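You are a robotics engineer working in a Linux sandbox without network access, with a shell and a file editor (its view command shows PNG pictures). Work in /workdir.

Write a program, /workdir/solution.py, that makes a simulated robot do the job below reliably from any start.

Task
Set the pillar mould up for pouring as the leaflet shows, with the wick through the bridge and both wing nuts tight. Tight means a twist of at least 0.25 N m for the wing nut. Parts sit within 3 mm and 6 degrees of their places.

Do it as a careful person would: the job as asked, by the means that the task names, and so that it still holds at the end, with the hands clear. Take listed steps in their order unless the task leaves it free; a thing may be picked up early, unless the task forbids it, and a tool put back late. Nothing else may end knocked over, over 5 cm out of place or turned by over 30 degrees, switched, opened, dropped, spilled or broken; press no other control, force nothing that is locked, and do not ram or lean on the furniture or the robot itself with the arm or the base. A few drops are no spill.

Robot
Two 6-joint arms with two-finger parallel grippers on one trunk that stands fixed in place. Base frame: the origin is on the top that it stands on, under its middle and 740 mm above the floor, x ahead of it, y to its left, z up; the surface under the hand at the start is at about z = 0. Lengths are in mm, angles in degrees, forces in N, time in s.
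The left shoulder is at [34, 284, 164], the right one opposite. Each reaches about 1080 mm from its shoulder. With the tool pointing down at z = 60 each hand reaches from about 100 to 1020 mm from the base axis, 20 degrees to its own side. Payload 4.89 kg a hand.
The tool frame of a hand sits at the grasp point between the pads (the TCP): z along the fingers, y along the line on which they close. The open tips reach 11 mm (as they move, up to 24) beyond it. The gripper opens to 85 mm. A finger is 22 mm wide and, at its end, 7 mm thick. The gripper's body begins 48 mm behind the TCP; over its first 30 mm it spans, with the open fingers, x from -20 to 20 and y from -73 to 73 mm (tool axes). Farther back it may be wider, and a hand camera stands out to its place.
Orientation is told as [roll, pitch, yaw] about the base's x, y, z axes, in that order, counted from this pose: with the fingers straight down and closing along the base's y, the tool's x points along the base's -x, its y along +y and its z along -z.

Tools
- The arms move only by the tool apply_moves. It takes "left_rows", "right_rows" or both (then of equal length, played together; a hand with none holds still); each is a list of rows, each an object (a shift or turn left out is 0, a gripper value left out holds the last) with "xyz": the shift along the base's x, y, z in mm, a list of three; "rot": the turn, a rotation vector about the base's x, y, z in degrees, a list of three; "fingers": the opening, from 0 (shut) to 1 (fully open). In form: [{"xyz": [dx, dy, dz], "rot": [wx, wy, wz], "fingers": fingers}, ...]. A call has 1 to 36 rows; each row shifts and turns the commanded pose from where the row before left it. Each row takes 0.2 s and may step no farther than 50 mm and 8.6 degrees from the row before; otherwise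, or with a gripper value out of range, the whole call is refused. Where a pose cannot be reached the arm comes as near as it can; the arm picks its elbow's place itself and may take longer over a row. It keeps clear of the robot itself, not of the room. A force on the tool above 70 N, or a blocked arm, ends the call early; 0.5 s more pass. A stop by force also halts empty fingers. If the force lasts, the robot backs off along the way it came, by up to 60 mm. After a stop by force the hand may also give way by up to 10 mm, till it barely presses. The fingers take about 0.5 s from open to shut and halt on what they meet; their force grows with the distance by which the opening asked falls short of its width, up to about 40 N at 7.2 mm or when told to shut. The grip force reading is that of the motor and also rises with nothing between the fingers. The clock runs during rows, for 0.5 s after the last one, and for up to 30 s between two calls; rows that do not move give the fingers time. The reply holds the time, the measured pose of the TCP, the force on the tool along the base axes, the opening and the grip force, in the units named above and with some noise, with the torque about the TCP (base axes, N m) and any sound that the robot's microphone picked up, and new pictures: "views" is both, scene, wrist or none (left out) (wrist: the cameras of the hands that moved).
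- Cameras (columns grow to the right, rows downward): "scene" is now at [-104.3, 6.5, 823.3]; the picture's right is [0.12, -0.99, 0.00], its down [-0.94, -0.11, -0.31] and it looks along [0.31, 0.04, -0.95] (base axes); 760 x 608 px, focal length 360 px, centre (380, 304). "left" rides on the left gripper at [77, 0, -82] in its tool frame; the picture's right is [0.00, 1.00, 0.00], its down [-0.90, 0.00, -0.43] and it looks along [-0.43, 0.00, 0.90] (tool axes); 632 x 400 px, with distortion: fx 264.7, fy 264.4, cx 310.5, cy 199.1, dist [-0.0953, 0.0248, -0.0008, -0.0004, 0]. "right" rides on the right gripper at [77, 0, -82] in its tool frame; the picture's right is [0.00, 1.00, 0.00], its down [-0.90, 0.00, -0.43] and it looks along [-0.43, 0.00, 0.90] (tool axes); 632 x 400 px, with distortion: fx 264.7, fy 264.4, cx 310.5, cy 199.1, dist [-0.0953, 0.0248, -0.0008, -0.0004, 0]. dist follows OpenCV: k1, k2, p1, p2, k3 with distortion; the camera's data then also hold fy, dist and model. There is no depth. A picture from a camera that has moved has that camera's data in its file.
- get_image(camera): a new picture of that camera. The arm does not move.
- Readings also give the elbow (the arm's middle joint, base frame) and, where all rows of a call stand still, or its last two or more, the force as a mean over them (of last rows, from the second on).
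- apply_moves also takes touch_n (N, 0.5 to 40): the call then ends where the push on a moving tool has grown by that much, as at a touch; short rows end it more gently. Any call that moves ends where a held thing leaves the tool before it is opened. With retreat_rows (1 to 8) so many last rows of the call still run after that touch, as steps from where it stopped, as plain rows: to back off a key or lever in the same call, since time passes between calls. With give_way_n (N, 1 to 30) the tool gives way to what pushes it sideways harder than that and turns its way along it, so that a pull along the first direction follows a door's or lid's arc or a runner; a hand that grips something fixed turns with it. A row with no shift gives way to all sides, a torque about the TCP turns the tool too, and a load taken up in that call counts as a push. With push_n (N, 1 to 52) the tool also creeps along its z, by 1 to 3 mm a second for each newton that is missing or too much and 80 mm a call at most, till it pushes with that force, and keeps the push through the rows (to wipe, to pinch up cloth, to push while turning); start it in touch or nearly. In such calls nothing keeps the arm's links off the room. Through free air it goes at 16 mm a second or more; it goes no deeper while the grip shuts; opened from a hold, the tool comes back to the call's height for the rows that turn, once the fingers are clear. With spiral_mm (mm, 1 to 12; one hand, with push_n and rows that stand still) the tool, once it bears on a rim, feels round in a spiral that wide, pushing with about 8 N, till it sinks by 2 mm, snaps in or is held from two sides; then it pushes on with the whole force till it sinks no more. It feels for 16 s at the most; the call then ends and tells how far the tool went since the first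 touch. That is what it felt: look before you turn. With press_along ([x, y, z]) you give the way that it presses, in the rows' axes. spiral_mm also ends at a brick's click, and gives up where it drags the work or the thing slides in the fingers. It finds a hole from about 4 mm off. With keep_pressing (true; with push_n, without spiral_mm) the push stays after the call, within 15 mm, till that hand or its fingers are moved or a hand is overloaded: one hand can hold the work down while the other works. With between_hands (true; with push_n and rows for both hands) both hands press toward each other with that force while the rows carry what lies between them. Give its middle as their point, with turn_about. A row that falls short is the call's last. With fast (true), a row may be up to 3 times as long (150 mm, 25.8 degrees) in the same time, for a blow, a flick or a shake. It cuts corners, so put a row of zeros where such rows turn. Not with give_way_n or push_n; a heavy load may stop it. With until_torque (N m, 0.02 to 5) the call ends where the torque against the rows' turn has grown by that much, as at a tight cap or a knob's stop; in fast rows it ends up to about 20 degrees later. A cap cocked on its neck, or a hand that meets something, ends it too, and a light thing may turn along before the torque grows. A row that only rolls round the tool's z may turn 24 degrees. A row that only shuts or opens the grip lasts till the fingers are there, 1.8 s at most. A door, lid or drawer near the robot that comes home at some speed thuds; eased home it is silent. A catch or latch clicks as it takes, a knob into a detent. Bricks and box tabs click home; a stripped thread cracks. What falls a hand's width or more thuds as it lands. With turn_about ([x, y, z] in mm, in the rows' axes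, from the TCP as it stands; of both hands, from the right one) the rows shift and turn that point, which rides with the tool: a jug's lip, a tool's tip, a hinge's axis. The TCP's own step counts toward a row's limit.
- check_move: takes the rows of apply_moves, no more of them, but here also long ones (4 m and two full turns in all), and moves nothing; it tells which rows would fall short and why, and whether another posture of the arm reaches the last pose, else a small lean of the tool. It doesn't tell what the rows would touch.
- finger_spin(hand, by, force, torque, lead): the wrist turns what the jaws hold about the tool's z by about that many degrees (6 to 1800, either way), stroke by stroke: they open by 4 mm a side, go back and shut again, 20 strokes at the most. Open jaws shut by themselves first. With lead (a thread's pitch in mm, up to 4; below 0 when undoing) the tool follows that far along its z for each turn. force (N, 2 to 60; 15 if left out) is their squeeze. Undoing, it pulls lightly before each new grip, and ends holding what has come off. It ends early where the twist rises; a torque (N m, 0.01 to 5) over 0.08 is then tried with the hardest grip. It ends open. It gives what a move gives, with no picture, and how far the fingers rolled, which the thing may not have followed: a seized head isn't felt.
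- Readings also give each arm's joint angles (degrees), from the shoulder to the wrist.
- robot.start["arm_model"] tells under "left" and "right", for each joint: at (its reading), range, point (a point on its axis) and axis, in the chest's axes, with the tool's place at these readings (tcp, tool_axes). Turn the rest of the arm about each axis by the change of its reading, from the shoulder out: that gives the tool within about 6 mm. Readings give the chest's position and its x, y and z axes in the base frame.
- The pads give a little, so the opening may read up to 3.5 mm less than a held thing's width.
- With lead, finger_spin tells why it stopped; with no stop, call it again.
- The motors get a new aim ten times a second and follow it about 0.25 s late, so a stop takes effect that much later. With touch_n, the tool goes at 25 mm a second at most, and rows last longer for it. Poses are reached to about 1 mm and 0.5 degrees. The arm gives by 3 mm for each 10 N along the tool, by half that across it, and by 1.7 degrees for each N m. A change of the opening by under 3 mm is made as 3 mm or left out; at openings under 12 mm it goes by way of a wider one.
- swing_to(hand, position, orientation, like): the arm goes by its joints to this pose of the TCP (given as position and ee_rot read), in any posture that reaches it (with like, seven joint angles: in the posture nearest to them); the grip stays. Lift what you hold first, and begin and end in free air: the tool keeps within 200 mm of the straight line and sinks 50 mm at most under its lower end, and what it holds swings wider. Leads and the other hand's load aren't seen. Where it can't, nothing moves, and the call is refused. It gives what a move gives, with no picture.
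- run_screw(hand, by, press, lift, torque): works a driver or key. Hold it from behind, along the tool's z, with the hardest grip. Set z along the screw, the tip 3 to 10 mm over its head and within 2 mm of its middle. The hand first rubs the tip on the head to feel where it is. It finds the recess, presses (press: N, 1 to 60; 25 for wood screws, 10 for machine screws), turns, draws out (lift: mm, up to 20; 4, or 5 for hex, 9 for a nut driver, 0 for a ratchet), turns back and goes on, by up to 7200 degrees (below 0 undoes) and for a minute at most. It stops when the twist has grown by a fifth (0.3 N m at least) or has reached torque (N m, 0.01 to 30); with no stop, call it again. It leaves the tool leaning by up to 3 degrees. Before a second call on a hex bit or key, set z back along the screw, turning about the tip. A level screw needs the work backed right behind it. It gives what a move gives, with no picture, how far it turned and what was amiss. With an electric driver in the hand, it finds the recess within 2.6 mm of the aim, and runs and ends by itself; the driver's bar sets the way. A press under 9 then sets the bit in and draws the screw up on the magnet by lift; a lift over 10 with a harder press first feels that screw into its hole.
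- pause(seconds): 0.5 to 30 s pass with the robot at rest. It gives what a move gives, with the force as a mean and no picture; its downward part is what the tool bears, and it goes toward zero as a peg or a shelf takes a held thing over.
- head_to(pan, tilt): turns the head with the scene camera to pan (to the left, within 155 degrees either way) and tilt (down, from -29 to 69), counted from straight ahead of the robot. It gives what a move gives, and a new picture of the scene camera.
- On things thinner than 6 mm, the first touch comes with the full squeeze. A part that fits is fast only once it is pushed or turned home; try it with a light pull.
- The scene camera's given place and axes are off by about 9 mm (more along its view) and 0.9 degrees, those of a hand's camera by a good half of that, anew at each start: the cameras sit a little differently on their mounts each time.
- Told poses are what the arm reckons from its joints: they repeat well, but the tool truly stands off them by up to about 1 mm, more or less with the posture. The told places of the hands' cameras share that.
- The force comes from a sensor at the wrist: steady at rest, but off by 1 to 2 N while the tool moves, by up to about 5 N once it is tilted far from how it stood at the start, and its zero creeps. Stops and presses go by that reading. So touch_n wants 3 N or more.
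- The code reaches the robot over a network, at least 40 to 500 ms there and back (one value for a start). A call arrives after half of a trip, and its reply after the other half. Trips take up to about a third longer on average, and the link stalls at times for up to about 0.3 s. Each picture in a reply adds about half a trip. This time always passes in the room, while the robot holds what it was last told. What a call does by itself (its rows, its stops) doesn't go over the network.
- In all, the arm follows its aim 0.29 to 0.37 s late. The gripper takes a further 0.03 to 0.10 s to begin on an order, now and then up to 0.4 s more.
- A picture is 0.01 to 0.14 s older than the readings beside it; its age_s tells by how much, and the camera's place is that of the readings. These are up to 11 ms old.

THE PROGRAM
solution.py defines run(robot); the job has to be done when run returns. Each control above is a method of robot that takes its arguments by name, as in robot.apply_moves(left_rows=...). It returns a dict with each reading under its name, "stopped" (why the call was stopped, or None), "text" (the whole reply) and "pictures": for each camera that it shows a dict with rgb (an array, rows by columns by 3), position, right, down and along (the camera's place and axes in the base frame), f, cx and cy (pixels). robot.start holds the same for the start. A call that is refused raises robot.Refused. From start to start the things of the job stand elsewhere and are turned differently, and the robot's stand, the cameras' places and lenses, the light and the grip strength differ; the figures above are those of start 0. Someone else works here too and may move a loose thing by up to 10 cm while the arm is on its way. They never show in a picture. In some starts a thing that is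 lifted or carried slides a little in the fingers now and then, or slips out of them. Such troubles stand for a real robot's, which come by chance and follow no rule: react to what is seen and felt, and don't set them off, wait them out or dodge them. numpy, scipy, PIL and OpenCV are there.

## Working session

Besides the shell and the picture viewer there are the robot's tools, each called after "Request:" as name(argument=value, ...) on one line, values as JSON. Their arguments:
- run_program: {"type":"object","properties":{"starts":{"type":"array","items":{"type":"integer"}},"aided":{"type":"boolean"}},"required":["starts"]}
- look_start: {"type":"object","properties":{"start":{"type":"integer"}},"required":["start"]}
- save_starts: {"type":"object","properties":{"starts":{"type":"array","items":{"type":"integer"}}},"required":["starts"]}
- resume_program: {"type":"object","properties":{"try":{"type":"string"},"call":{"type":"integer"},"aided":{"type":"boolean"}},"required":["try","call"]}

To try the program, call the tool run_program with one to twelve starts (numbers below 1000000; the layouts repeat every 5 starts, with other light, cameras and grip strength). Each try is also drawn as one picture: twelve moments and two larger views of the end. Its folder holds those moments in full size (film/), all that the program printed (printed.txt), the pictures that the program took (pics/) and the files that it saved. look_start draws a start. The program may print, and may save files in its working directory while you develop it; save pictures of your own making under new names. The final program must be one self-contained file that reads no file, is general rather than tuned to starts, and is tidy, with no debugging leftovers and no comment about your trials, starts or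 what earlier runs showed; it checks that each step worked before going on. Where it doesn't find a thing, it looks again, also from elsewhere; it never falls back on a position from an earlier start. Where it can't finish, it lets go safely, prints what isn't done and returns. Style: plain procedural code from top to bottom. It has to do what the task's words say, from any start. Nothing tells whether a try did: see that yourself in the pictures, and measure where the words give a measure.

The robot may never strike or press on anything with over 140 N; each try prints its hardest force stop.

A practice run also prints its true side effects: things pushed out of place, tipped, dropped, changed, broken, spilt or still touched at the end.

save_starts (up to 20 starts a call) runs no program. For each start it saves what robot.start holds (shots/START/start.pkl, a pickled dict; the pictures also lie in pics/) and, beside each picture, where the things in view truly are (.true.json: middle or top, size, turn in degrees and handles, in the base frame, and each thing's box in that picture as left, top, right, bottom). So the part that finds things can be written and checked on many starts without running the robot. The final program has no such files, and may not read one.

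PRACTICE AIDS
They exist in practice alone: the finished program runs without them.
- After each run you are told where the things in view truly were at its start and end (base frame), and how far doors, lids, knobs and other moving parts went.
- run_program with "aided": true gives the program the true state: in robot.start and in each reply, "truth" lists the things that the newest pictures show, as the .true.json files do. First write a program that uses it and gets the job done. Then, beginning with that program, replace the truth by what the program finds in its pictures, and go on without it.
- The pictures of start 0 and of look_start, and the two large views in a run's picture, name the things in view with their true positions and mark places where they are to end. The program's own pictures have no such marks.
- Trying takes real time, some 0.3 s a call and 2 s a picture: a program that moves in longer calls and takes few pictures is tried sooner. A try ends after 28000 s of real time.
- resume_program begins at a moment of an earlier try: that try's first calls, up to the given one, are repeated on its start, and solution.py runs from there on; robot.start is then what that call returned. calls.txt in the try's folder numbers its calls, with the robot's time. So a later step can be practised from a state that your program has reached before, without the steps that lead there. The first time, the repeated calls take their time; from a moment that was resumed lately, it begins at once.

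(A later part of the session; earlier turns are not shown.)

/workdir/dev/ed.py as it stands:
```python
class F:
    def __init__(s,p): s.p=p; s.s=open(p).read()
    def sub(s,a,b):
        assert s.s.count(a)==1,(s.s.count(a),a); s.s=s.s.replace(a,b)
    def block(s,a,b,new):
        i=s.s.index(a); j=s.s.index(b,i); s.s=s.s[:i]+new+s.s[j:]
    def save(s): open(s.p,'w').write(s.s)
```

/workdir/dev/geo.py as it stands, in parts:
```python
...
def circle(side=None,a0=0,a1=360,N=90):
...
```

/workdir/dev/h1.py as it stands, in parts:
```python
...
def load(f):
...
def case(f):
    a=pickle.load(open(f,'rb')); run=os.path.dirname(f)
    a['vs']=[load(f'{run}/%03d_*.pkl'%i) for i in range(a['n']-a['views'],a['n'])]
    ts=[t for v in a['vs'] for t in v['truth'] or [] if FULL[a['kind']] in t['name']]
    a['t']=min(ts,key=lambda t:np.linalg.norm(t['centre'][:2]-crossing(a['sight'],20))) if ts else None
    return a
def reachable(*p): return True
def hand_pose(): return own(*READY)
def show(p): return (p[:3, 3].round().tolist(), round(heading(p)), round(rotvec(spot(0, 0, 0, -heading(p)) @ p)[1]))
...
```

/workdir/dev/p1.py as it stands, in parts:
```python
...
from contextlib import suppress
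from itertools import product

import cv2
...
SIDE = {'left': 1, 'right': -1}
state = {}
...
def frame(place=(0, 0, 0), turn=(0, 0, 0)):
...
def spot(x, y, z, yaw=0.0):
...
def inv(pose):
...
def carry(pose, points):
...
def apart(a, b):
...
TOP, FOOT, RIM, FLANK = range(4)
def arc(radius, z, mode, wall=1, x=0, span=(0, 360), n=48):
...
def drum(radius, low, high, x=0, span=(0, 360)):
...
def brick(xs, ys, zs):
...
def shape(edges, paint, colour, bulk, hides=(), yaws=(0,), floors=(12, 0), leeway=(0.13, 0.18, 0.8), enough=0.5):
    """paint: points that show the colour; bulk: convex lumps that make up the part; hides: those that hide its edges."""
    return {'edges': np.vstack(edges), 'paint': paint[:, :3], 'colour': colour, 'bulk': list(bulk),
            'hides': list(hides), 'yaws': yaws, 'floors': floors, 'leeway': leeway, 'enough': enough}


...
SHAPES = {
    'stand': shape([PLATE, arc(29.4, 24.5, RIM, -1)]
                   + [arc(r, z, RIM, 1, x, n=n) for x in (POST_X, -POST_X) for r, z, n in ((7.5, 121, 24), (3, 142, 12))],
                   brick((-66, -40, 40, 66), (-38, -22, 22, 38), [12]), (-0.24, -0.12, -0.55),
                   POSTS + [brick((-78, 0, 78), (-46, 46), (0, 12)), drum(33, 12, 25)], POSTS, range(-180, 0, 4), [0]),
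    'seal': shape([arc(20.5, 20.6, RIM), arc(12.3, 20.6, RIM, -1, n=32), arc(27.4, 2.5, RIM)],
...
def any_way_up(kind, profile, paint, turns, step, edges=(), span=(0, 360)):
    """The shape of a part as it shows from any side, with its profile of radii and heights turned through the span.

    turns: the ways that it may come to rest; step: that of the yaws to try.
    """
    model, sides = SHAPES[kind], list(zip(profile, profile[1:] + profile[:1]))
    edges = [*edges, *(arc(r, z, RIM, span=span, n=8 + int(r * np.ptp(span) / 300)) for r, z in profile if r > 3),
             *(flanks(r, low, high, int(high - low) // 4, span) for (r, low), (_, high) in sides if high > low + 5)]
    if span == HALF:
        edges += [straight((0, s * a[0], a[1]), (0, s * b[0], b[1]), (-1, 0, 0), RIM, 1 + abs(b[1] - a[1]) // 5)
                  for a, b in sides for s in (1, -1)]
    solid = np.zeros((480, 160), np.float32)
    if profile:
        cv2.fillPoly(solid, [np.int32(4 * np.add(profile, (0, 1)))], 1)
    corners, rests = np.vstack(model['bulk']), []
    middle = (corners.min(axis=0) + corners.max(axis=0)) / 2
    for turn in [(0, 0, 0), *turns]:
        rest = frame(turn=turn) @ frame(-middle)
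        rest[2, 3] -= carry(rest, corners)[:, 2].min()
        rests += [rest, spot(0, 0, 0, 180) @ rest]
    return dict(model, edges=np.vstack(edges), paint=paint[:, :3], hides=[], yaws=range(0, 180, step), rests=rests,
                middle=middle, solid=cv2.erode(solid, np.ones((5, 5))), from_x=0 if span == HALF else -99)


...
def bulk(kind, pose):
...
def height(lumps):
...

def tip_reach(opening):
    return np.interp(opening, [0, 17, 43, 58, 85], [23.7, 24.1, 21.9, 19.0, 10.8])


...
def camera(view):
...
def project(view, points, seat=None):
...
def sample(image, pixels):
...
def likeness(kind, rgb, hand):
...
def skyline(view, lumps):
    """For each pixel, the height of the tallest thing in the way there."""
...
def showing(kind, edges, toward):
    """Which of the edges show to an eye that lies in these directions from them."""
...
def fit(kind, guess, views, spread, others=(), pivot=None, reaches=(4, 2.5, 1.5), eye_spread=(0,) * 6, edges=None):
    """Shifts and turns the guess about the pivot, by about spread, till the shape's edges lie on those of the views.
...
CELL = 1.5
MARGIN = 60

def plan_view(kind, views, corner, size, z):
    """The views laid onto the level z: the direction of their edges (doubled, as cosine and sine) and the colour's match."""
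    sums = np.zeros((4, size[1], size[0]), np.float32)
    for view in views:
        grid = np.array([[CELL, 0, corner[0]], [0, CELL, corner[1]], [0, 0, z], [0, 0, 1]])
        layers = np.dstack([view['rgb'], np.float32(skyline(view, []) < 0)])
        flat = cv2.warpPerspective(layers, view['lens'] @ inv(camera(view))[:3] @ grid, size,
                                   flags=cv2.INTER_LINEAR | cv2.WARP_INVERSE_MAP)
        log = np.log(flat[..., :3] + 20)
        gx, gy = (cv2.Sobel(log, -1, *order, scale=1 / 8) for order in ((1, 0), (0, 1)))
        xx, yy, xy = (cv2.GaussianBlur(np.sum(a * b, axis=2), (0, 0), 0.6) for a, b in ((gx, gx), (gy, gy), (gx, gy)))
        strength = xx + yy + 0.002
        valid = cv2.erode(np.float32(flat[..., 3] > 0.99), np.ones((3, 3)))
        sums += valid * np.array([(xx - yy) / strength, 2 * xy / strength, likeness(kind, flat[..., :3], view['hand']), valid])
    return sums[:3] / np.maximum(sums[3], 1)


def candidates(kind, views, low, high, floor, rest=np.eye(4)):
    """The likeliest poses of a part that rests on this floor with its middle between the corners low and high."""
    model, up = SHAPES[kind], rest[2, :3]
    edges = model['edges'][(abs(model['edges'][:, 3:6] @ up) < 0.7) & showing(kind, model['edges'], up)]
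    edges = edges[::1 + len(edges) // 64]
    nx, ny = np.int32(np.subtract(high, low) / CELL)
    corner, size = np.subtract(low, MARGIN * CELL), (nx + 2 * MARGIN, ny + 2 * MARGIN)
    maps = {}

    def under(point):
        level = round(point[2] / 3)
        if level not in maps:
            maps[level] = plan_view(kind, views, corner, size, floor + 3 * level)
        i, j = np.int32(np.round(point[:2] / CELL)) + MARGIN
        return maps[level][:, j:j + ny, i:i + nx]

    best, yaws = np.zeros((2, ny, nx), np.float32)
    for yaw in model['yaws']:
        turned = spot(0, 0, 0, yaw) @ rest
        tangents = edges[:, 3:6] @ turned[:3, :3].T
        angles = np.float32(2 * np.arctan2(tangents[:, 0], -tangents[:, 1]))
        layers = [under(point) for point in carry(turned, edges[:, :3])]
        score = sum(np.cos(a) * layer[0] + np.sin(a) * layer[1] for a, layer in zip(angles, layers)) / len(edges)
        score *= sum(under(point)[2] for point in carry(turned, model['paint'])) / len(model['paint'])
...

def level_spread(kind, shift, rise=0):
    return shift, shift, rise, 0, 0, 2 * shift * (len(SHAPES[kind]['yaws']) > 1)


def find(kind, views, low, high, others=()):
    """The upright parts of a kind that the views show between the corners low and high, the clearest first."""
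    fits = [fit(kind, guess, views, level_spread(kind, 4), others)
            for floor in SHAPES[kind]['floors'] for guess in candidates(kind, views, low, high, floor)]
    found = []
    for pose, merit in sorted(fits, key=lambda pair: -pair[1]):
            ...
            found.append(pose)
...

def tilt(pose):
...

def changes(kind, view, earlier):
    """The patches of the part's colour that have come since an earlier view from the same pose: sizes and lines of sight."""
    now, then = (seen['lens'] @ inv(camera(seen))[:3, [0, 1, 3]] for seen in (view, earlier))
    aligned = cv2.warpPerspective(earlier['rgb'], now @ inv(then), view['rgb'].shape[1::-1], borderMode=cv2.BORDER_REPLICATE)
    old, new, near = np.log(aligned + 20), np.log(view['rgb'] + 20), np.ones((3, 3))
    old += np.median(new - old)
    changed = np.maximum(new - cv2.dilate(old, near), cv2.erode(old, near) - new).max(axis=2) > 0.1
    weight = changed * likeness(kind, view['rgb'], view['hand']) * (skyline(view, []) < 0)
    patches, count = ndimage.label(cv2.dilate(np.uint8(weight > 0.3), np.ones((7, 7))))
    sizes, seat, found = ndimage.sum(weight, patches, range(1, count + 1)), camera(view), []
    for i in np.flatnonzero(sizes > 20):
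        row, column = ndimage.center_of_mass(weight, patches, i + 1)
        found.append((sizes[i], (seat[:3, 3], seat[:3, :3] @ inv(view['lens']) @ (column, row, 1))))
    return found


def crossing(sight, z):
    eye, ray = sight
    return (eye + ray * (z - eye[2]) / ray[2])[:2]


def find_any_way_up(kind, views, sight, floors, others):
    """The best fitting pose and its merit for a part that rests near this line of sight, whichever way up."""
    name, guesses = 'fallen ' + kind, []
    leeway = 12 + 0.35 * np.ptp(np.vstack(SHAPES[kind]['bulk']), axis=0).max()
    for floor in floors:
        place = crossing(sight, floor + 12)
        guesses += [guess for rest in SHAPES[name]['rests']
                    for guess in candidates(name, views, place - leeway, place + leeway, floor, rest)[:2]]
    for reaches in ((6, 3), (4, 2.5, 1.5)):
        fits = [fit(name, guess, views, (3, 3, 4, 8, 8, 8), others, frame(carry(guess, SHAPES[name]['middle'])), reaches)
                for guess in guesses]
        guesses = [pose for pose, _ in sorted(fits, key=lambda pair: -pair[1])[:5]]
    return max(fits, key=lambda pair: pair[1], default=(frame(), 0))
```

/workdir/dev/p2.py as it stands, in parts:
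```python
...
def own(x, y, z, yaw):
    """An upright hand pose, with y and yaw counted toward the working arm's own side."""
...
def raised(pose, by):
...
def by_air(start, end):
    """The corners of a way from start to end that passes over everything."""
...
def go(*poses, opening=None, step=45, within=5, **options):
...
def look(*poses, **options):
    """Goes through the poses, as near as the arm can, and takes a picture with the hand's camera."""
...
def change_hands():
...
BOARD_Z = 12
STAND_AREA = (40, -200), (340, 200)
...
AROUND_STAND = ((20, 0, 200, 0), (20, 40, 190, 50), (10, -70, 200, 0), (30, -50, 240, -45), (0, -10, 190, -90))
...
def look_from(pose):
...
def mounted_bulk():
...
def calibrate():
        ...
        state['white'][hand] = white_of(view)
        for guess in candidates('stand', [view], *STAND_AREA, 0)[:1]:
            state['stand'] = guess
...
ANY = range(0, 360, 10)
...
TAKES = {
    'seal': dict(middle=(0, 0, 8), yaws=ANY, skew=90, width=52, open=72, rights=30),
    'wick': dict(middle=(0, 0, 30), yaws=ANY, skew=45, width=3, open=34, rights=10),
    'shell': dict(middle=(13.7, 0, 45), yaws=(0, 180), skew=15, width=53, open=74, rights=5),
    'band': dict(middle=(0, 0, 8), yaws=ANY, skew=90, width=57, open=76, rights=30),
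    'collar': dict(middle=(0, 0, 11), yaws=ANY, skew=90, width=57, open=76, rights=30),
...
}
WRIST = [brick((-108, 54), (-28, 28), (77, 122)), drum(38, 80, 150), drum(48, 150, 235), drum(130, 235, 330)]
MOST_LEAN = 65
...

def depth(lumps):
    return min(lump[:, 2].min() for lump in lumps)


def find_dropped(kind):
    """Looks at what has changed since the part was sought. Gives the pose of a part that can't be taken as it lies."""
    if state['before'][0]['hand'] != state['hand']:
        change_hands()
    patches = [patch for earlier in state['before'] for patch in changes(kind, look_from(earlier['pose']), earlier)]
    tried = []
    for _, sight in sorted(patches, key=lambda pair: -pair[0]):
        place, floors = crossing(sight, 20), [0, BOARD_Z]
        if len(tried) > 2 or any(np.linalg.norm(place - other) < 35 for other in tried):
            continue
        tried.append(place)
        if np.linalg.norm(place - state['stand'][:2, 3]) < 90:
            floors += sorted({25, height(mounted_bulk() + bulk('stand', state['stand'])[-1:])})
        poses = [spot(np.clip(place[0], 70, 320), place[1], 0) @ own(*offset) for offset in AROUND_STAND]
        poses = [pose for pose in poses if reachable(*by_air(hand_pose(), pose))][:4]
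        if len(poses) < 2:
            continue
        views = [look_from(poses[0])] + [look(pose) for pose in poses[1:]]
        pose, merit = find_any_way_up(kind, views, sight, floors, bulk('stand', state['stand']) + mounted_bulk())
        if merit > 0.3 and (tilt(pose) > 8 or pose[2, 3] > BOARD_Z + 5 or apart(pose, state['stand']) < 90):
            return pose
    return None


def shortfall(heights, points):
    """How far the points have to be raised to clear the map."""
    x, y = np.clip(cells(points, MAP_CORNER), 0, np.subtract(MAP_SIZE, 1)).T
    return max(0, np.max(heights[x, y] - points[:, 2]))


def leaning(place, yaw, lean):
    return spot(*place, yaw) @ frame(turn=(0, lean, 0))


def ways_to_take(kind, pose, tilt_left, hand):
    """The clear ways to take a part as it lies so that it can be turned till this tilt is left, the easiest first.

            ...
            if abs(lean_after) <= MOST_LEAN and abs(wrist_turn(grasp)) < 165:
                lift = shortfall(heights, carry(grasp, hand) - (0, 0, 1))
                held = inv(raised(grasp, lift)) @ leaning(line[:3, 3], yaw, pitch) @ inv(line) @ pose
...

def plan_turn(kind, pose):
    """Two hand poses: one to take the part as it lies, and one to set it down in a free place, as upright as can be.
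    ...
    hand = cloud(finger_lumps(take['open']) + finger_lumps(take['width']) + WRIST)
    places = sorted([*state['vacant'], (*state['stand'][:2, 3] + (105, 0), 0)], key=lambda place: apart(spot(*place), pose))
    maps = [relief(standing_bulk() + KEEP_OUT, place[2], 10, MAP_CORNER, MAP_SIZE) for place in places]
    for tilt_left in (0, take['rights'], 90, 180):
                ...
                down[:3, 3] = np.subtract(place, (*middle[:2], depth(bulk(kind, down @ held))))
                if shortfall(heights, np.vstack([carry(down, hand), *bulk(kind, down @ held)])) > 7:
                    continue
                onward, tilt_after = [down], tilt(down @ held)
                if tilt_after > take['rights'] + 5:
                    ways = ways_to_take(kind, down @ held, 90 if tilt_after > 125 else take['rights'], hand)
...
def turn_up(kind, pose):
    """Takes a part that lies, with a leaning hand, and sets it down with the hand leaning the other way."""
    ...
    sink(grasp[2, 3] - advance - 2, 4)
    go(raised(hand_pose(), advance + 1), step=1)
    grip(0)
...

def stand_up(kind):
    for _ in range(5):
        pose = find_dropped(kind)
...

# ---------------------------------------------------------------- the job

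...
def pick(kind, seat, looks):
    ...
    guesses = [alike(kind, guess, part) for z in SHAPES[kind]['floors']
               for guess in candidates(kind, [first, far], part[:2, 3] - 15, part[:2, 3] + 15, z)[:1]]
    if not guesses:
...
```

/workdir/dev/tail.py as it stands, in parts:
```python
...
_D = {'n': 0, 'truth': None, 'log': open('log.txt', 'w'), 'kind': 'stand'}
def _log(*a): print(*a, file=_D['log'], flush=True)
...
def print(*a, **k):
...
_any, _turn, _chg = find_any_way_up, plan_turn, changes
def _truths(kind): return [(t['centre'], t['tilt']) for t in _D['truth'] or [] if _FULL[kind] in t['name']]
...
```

View /workdir/runs/036_start19/film/05_210s.png

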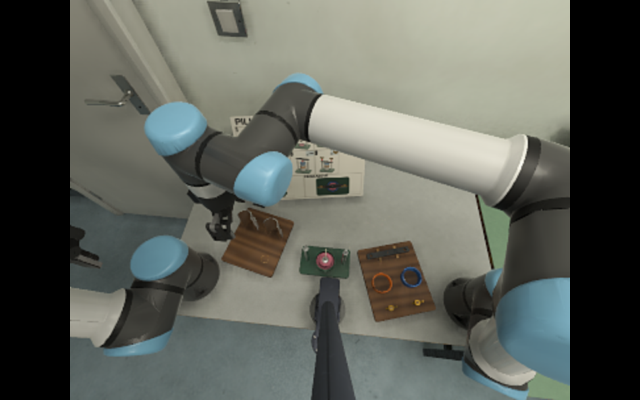

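```bash
cd /workdir/dev; cat > /tmp/e.py <<'E'
from ed import F
f=F('p1.py')
f.block("def plan_view(", "def level_spread(", '''def plan_view(kind, views, corner, size, z):
    """The views laid onto the level z: the direction of their edges (doubled, as cosine and sine) and the colour's match.

    Where a view tells what has changed, the rest counts for little.
    """
    sums, gate = np.zeros((4, size[1], size[0]), np.float32), 1
    for view in views:
        grid = np.array([[CELL, 0, corner[0]], [0, CELL, corner[1]], [0, 0, z], [0, 0, 1]])
        lay = partial(cv2.warpPerspective, M=view['lens'] @ inv(camera(view))[:3] @ grid, dsize=size,
                      flags=cv2.INTER_LINEAR | cv2.WARP_INVERSE_MAP)
        flat = lay(view['rgb'])
        gx, gy = (cv2.Sobel(np.log(flat + 20), -1, *order, scale=1 / 8) for order in ((1, 0), (0, 1)))
        xx, yy, xy = (cv2.GaussianBlur(np.sum(a * b, axis=2), (0, 0), 0.6) for a, b in ((gx, gx), (gy, gy), (gx, gy)))
        strength = xx + yy + 0.002
        valid = cv2.erode(np.float32(lay(np.float32(skyline(view, []) < 0)) > 0.99), np.ones((3, 3)))
        sums += valid * np.array([(xx - yy) / strength, 2 * xy / strength, likeness(kind, flat, view['hand']), valid])
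        if 'changed' in view:
            gate = lay(view['changed'])
    return gate * sums[:3] / np.maximum(sums[3], 1)


def candidates(kind, views, low, high, floor, most):
    """The likeliest poses, for each way that it may rest, of a part on this floor with its middle between two corners."""
    model, maps, poses = SHAPES[kind], {}, []
    nx, ny = np.int32(np.subtract(high, low) / CELL)
    corner, size = np.subtract(low, MARGIN * CELL), (nx + 2 * MARGIN, ny + 2 * MARGIN)

    def under(point):
        level = round(point[2] / 3)
        if level not in maps:
            maps[level] = plan_view(kind, views, corner, size, floor + 3 * level)
        i, j = np.int32(np.round(point[:2] / CELL)) + MARGIN
        return maps[level][:, j:j + ny, i:i + nx]

    for rest in model['rests']:
        edges = model['edges'][(abs(model['edges'][:, 3:6] @ rest[2, :3]) < 0.7) & showing(kind, model['edges'], rest[2, :3])]
        edges = edges[::1 + len(edges) // 64]
        best, yaws = np.zeros((2, ny, nx), np.float32)
        for yaw in model['yaws']:
            turned = spot(0, 0, 0, yaw) @ rest
            tangents = edges[:, 3:6] @ turned[:3, :3].T
            angles = np.float32(2 * np.arctan2(tangents[:, 0], -tangents[:, 1]))
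            layers = [under(point) for point in carry(turned, edges[:, :3])]
            score = sum(np.cos(a) * layer[0] + np.sin(a) * layer[1] for a, layer in zip(angles, layers)) / len(edges)
            score *= sum(under(point)[2] for point in carry(turned, model['paint'])) / len(model['paint'])
            yaws[score > best] = yaw
            best = np.maximum(best, score)
        for _ in range(most):
            j, i = np.unravel_index(np.argmax(best), best.shape)
            if best[j, i] > model['faintest']:
                poses.append(spot(low[0] + CELL * i, low[1] + CELL * j, floor, yaws[j, i]) @ rest)
            cv2.circle(best, (int(i), int(j)), 12, 0, -1)
    return poses


''')
f.sub("candidates(kind, views, low, high, floor)]","candidates(kind, views, low, high, floor, 4)]")
f.sub("'leeway': leeway, 'enough': enough}","'leeway': leeway, 'enough': enough,\n            'rests': [frame()], 'faintest': 0.08}")
f.sub("yaws=range(0, 180, step), rests=rests,\n","yaws=range(0, 360, step), rests=rests, faintest=0.03,\n")
f.sub("        rests += [rest, spot(0, 0, 0, 180) @ rest]\n","        rests += [rest, spot(0, 0, 0, 180) @ rest]\n")
f.sub("yaws=range(0, 360, step), rests","yaws=range(0, 180, step), rests")
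f.sub("from itertools import product\n","from functools import partial\nfrom itertools import product\n")
f.s=f.s[:f.s.index("def changes(")]+'''def changes(kind, view, earlier):
    """The patches of the part's colour that have come since an earlier view from the same pose, each with its size.

    A patch is the view, with the line of sight to the patch and with how much each pixel has changed.
    """
    now, then = (seen['lens'] @ inv(camera(seen))[:3, [0, 1, 3]] for seen in (view, earlier))
    aligned = cv2.warpPerspective(earlier['rgb'], now @ inv(then), view['rgb'].shape[1::-1], borderMode=cv2.BORDER_REPLICATE)
    old, new, near = np.log(aligned + 20), np.log(view['rgb'] + 20), np.ones((3, 3))
    old += np.median(new - old)
    changed = np.maximum(new - cv2.dilate(old, near), cv2.erode(old, near) - new).max(axis=2) > 0.1
    weight = changed * likeness(kind, view['rgb'], view['hand']) * (skyline(view, []) < 0)
    labels, count = ndimage.label(cv2.dilate(np.uint8(weight > 0.3), np.ones((7, 7))))
    sizes, patches = ndimage.sum(weight, labels, range(1, count + 1)), []
    changed = 0.25 + 0.75 * cv2.dilate(np.float32(changed), np.ones((9, 9)))
    for i in np.flatnonzero(sizes > 20):
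        row, column = ndimage.center_of_mass(weight, labels, i + 1)
        patches.append((sizes[i], dict(view, changed=changed, ray=camera(view)[:3, :3] @ inv(view['lens']) @ (column, row, 1))))
    return patches


def place_of(patch, z):
    eye = camera(patch)[:3, 3]
    return (eye + patch['ray'] * (z - eye[2]) / patch['ray'][2])[:2]


def find_any_way_up(kind, views, patch, floors, others):
    """The best fitting pose and its merit for a part that has come to rest at the patch, whichever way up."""
    name, guesses = 'fallen ' + kind, []
    leeway = 12 + 0.35 * np.ptp(np.vstack(SHAPES[kind]['bulk']), axis=0).max()
    for floor in floors:
        place = place_of(patch, floor + 12)
        guesses += candidates(name, [*views, patch], place - leeway, place + leeway, floor, 1)
    for reaches in ((6, 3), (4, 2.5, 1.5)):
        fits = [fit(name, guess, views, (3, 3, 4, 8, 8, 8), others, frame(carry(guess, SHAPES[name]['middle'])), reaches)
                for guess in guesses]
        fits = [(pose, merit * sample(patch['changed'], project(patch, carry(pose, SHAPES[name]['paint']))[None]).mean())
                for pose, merit in fits if depth(bulk(kind, pose)) > -4]
        guesses = [pose for pose, _ in sorted(fits, key=lambda pair: -pair[1])[:5]]
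    return max(fits, key=lambda pair: pair[1], default=(frame(), 0))
'''
f.sub("def tip_reach(","def depth(lumps):\n    return min(lump[:, 2].min() for lump in lumps)\n\n\ndef tip_reach(")
f.save()

f=F('p2.py')
f.sub("candidates('stand', [view], *STAND_AREA, 0)[:1]","candidates('stand', [view], *STAND_AREA, 0, 1)")
f.sub("part[:2, 3] + 15, z)[:1]]","part[:2, 3] + 15, z, 1)]")
f.sub("def depth(lumps):\n    return min(lump[:, 2].min() for lump in lumps)\n\n\n","")
f.sub("drum(48, 150, 235), drum(130, 235, 330)]","drum(46, 150, 235)]\nHOUSING = np.vstack([arc(62 * np.cos(a), -62 * np.sin(a), RIM, n=12)[:, :3] for a in (0, 0.5, 1, 1.4)])")
f.block("def find_dropped(","def shortfall(",'''def find_dropped(kind):
    """Looks at what has changed since the part was sought, and gives the poses of the parts of its kind that lie there."""
    if state['before'][0]['hand'] != state['hand']:
        change_hands()
    patches = [pair for earlier in state['before'] for pair in changes(kind, look_from(earlier['pose']), earlier)]
    others, tried = bulk('stand', state['stand']) + mounted_bulk(), []
    for _, patch in sorted(patches, key=lambda pair: -pair[0]):
        place, floors = place_of(patch, 20), [0, BOARD_Z]
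        if len(tried) > 2 or any(np.linalg.norm(place - other) < 35 for other in tried):
            continue
        tried.append(place)
        if np.linalg.norm(place - state['stand'][:2, 3]) < 90:
            floors += sorted({25, height(mounted_bulk() + others[-1:])})
        poses = [spot(np.clip(place[0], 70, 320), place[1], 0) @ own(*offset) for offset in AROUND_STAND]
        poses = [pose for pose in poses if reachable(*by_air(hand_pose(), pose))][:4]
        if len(poses) > 1:
            views = [look_from(poses[0])] + [look(pose) for pose in poses[1:]]
            upright = find(kind, views, place - 25, place + 25, others)
            pose, merit = (upright[0], 1) if upright else find_any_way_up(kind, views, patch, floors, others)
            if merit > 0.25:
                yield pose


def arm_points(pose, hand):
    """Points all through the hand at this pose, and under the housings of the wrist's three joints."""
    side, wrist = SIDE[state['hand']], carry(pose, np.array([0, 0, 242]))
    x, y = wrist[:2] - state['robot'].start['arm_model'][state['hand']]['point'][0][:2]
    bearing = np.arctan2(y, x) + side * np.arcsin(min(134 / np.hypot(x, y), 1))
    across = np.array([-np.sin(bearing), np.cos(bearing), 0])
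    ahead = np.cross(across, pose[:3, 2])
    knee = wrist - 100 * ahead / np.linalg.norm(ahead)
    middles = (wrist, (wrist + knee) / 2, knee, knee + 64 * side * across, knee + 127 * side * across)
    return np.vstack([carry(pose, hand), *(HOUSING + middle for middle in middles)])


''')
f.sub("carry(grasp, hand) - (0, 0, 1)","arm_points(grasp, hand) - (0, 0, 1)")
f.sub("[carry(down, hand), *bulk","[arm_points(down, hand), *bulk")
f.sub("""    places = sorted([*state['vacant'], (*state['stand'][:2, 3] + (105, 0), 0)], key=lambda place: apart(spot(*place), pose))
""","""    places = [*state['vacant'], *carry(state['stand'], brick((-30, 0, 30), (-92, 92), [0]))]
    places = sorted(places, key=lambda place: apart(spot(*place), pose))
""")
f.sub("if tilt_after > take['rights'] + 5:","if tilt_after > max(take['rights'] + 5, tilt(pose) - 40):")
f.block("def stand_up(","# ---------------------------------------------------------------- the job",'''def stand_up(kind, in_any_case):
    """Stands each dropped part of this kind up in a free place, unless it can be taken as it is."""
    for turn in range(6):
        for pose in find_dropped(kind):
            if tilt(pose) > 8 or pose[2, 3] > BOARD_Z + 5 or apart(pose, state['stand']) < 75 or in_any_case and not turn:
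                print(f'{kind}: it lies tilted by {tilt(pose):.0f} degrees; setting it right')
                turn_up(kind, pose)
                break
        else:
            return


''')
f.sub("                    stand_up(kind)\n","                    stand_up(kind, attempt > 2)\n")
f.sub("go(raised(hand_pose(), advance + 1), step=1)","go(raised(hand_pose(), advance + 0.3), step=1)")
f.save()

f=F('tail.py')
f.block("def changes(","def plan_turn(",'''def changes(kind, view, earlier):
    r = _chg(kind, view, earlier); _log('   CHANGES', [(round(s), place_of(x, 20).round().tolist()) for s, x in r], _truths(kind)); return r
def find_any_way_up(kind, views, patch, floors, others):
    M, q = _any(kind, views, patch, floors, others); m = carry(M, SHAPES['fallen ' + kind]['middle'])
    _log('   ANY', kind, 'at', place_of(patch, 20), 'q %.2f' % q, m, 'tilt %.0f' % tilt(M), 'xz %.2f' % M[2, 0], _truths(kind))
    _pk.dump({'kind': kind, 'n': _D['n'], 'views': len(views), 'patch': patch, 'floors': floors, 'others': others, 'pose': M, 'q': q}, open('any_%03d.pkl' % _D['n'], 'wb'))
    return M, q
''')
f.save()
f=F('h1.py')
f.sub("    ts=[t for","""    if 'patch' not in a:
        fs=sorted(glob.glob(f'{run}/*_look_from.pkl')); k=a['kind']
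        ref=[load(x) for x in fs if f'_{k}_' in os.path.basename(x)][:2]
        now=[load(x) for x in fs if int(os.path.basename(x)[:3])<a['n']-a['views']][-2:]
        a['patch']=max([p for v,e in zip(now,ref) for p in changes(k,v,e)],key=lambda p:p[0])[1]
        load(f'{run}/%03d_*.pkl'%(a['n']-1))
    ts=[t for""")
f.sub("crossing(a['sight'],20)","place_of(a['patch'],20)")
f.s+='''class _Robot: start=pickle.load(open('/workdir/shots/0/start.pkl','rb'))
state['robot']=_Robot
'''
f.save()
E
PYTHONPATH=. python /tmp/e.py; cat > t27.py <<'E'
exec(open('h1.py').read())
for s,i in ((15,0),(3,0),(21,0),(21,2),(22,0),(22,1),(22,2)):
    a=case(sorted(glob.glob(f'/workdir/runs/037_start{s}/any_*.pkl'))[i]); kind=a['kind']; take=TAKES[kind]
    p=place_of(a['patch'],20); t0=time.time()
    up=[round(fit(kind,g,a['vs'],level_spread(kind,4),a['others'])[1],2) for z in (0,12) for g in candidates(kind,a['vs'],p-25,p+25,z,1)]
    M,q=find_any_way_up(kind,a['vs'],a['patch'],a['floors'],a['others'])
    print(s,i,kind,a['t']['centre'],a['t']['tilt'],'upright',up,'any q %.2f'%q,carry(M,SHAPES['fallen '+kind]['middle']),'tilt %.0f'%tilt(M),'%.0fs'%(time.time()-t0))
    try: print('    ',[show(p) for p in plan_turn(kind,M)])
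    except RuntimeError as e: print(e)
E
python t27.py
```

```text
15 0 seal [60.0, 129.0, 11.0] 0 upright [np.float64(0.92), np.float64(0.35)] any q 0.86 [ 58.8 128.5  11. ] tilt 1 6s
     [([58.0, 129.0, 22.0], 170, 5), ([111.0, 287.0, 33.0], 140, 5)]
3 0 seal [198.0, 256.0, 23.0] 0 upright [np.float64(0.37), np.float64(0.83)] any q 0.79 [198.2 255.9  23.1] tilt 1 7s
     [([197.0, 256.0, 34.0], 166, 5), ([243.0, 52.0, 21.0], 166, 4)]
21 0 seal [137.0, 182.0, 23.0] 177 upright [np.float64(0.12), np.float64(0.15)] any q 0.93 [136.5 182.2  22.2] tilt 174 6s
     [([138.0, 192.0, 33.0], 83, 55), ([176.0, 304.0, 49.0], -97, -30)]
21 2 seal [176.0, 293.0, 23.0] 180 upright [np.float64(0.13), np.float64(0.15)] any q 0.98 [175.  293.   21.5] tilt 178 6s
     [([178.0, 299.0, 36.0], 68, 35), ([125.0, -57.0, 34.0], 98, -53)]
22 0 seal [69.0, 270.0, 23.0] 0 upright [np.float64(0.41), np.float64(0.85)] any q 0.83 [ 69. 269.  24.] tilt 1 6s
     [([68.0, 270.0, 34.0], 145, 5), ([89.0, 267.0, 32.0], 145, 5)]
22 1 wick [140.0, 215.0, 18.0] 95 upright [] any q 0.78 [141.3 215.3  18.6] tilt 96 9s
     [([124.0, 201.0, 38.0], 39, 5), ([83.0, 169.0, 39.0], 39, -1)]
22 2 wick [84.0, 203.0, 13.0] 90 upright [np.float64(0.16), np.float64(0.13)] any q 0.70 [ 84.7 202.3  14.6] tilt 91 8s
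     [([73.0, 194.0, 28.0], 34, 35), ([241.0, 40.0, 42.0], 94, -46)]
```

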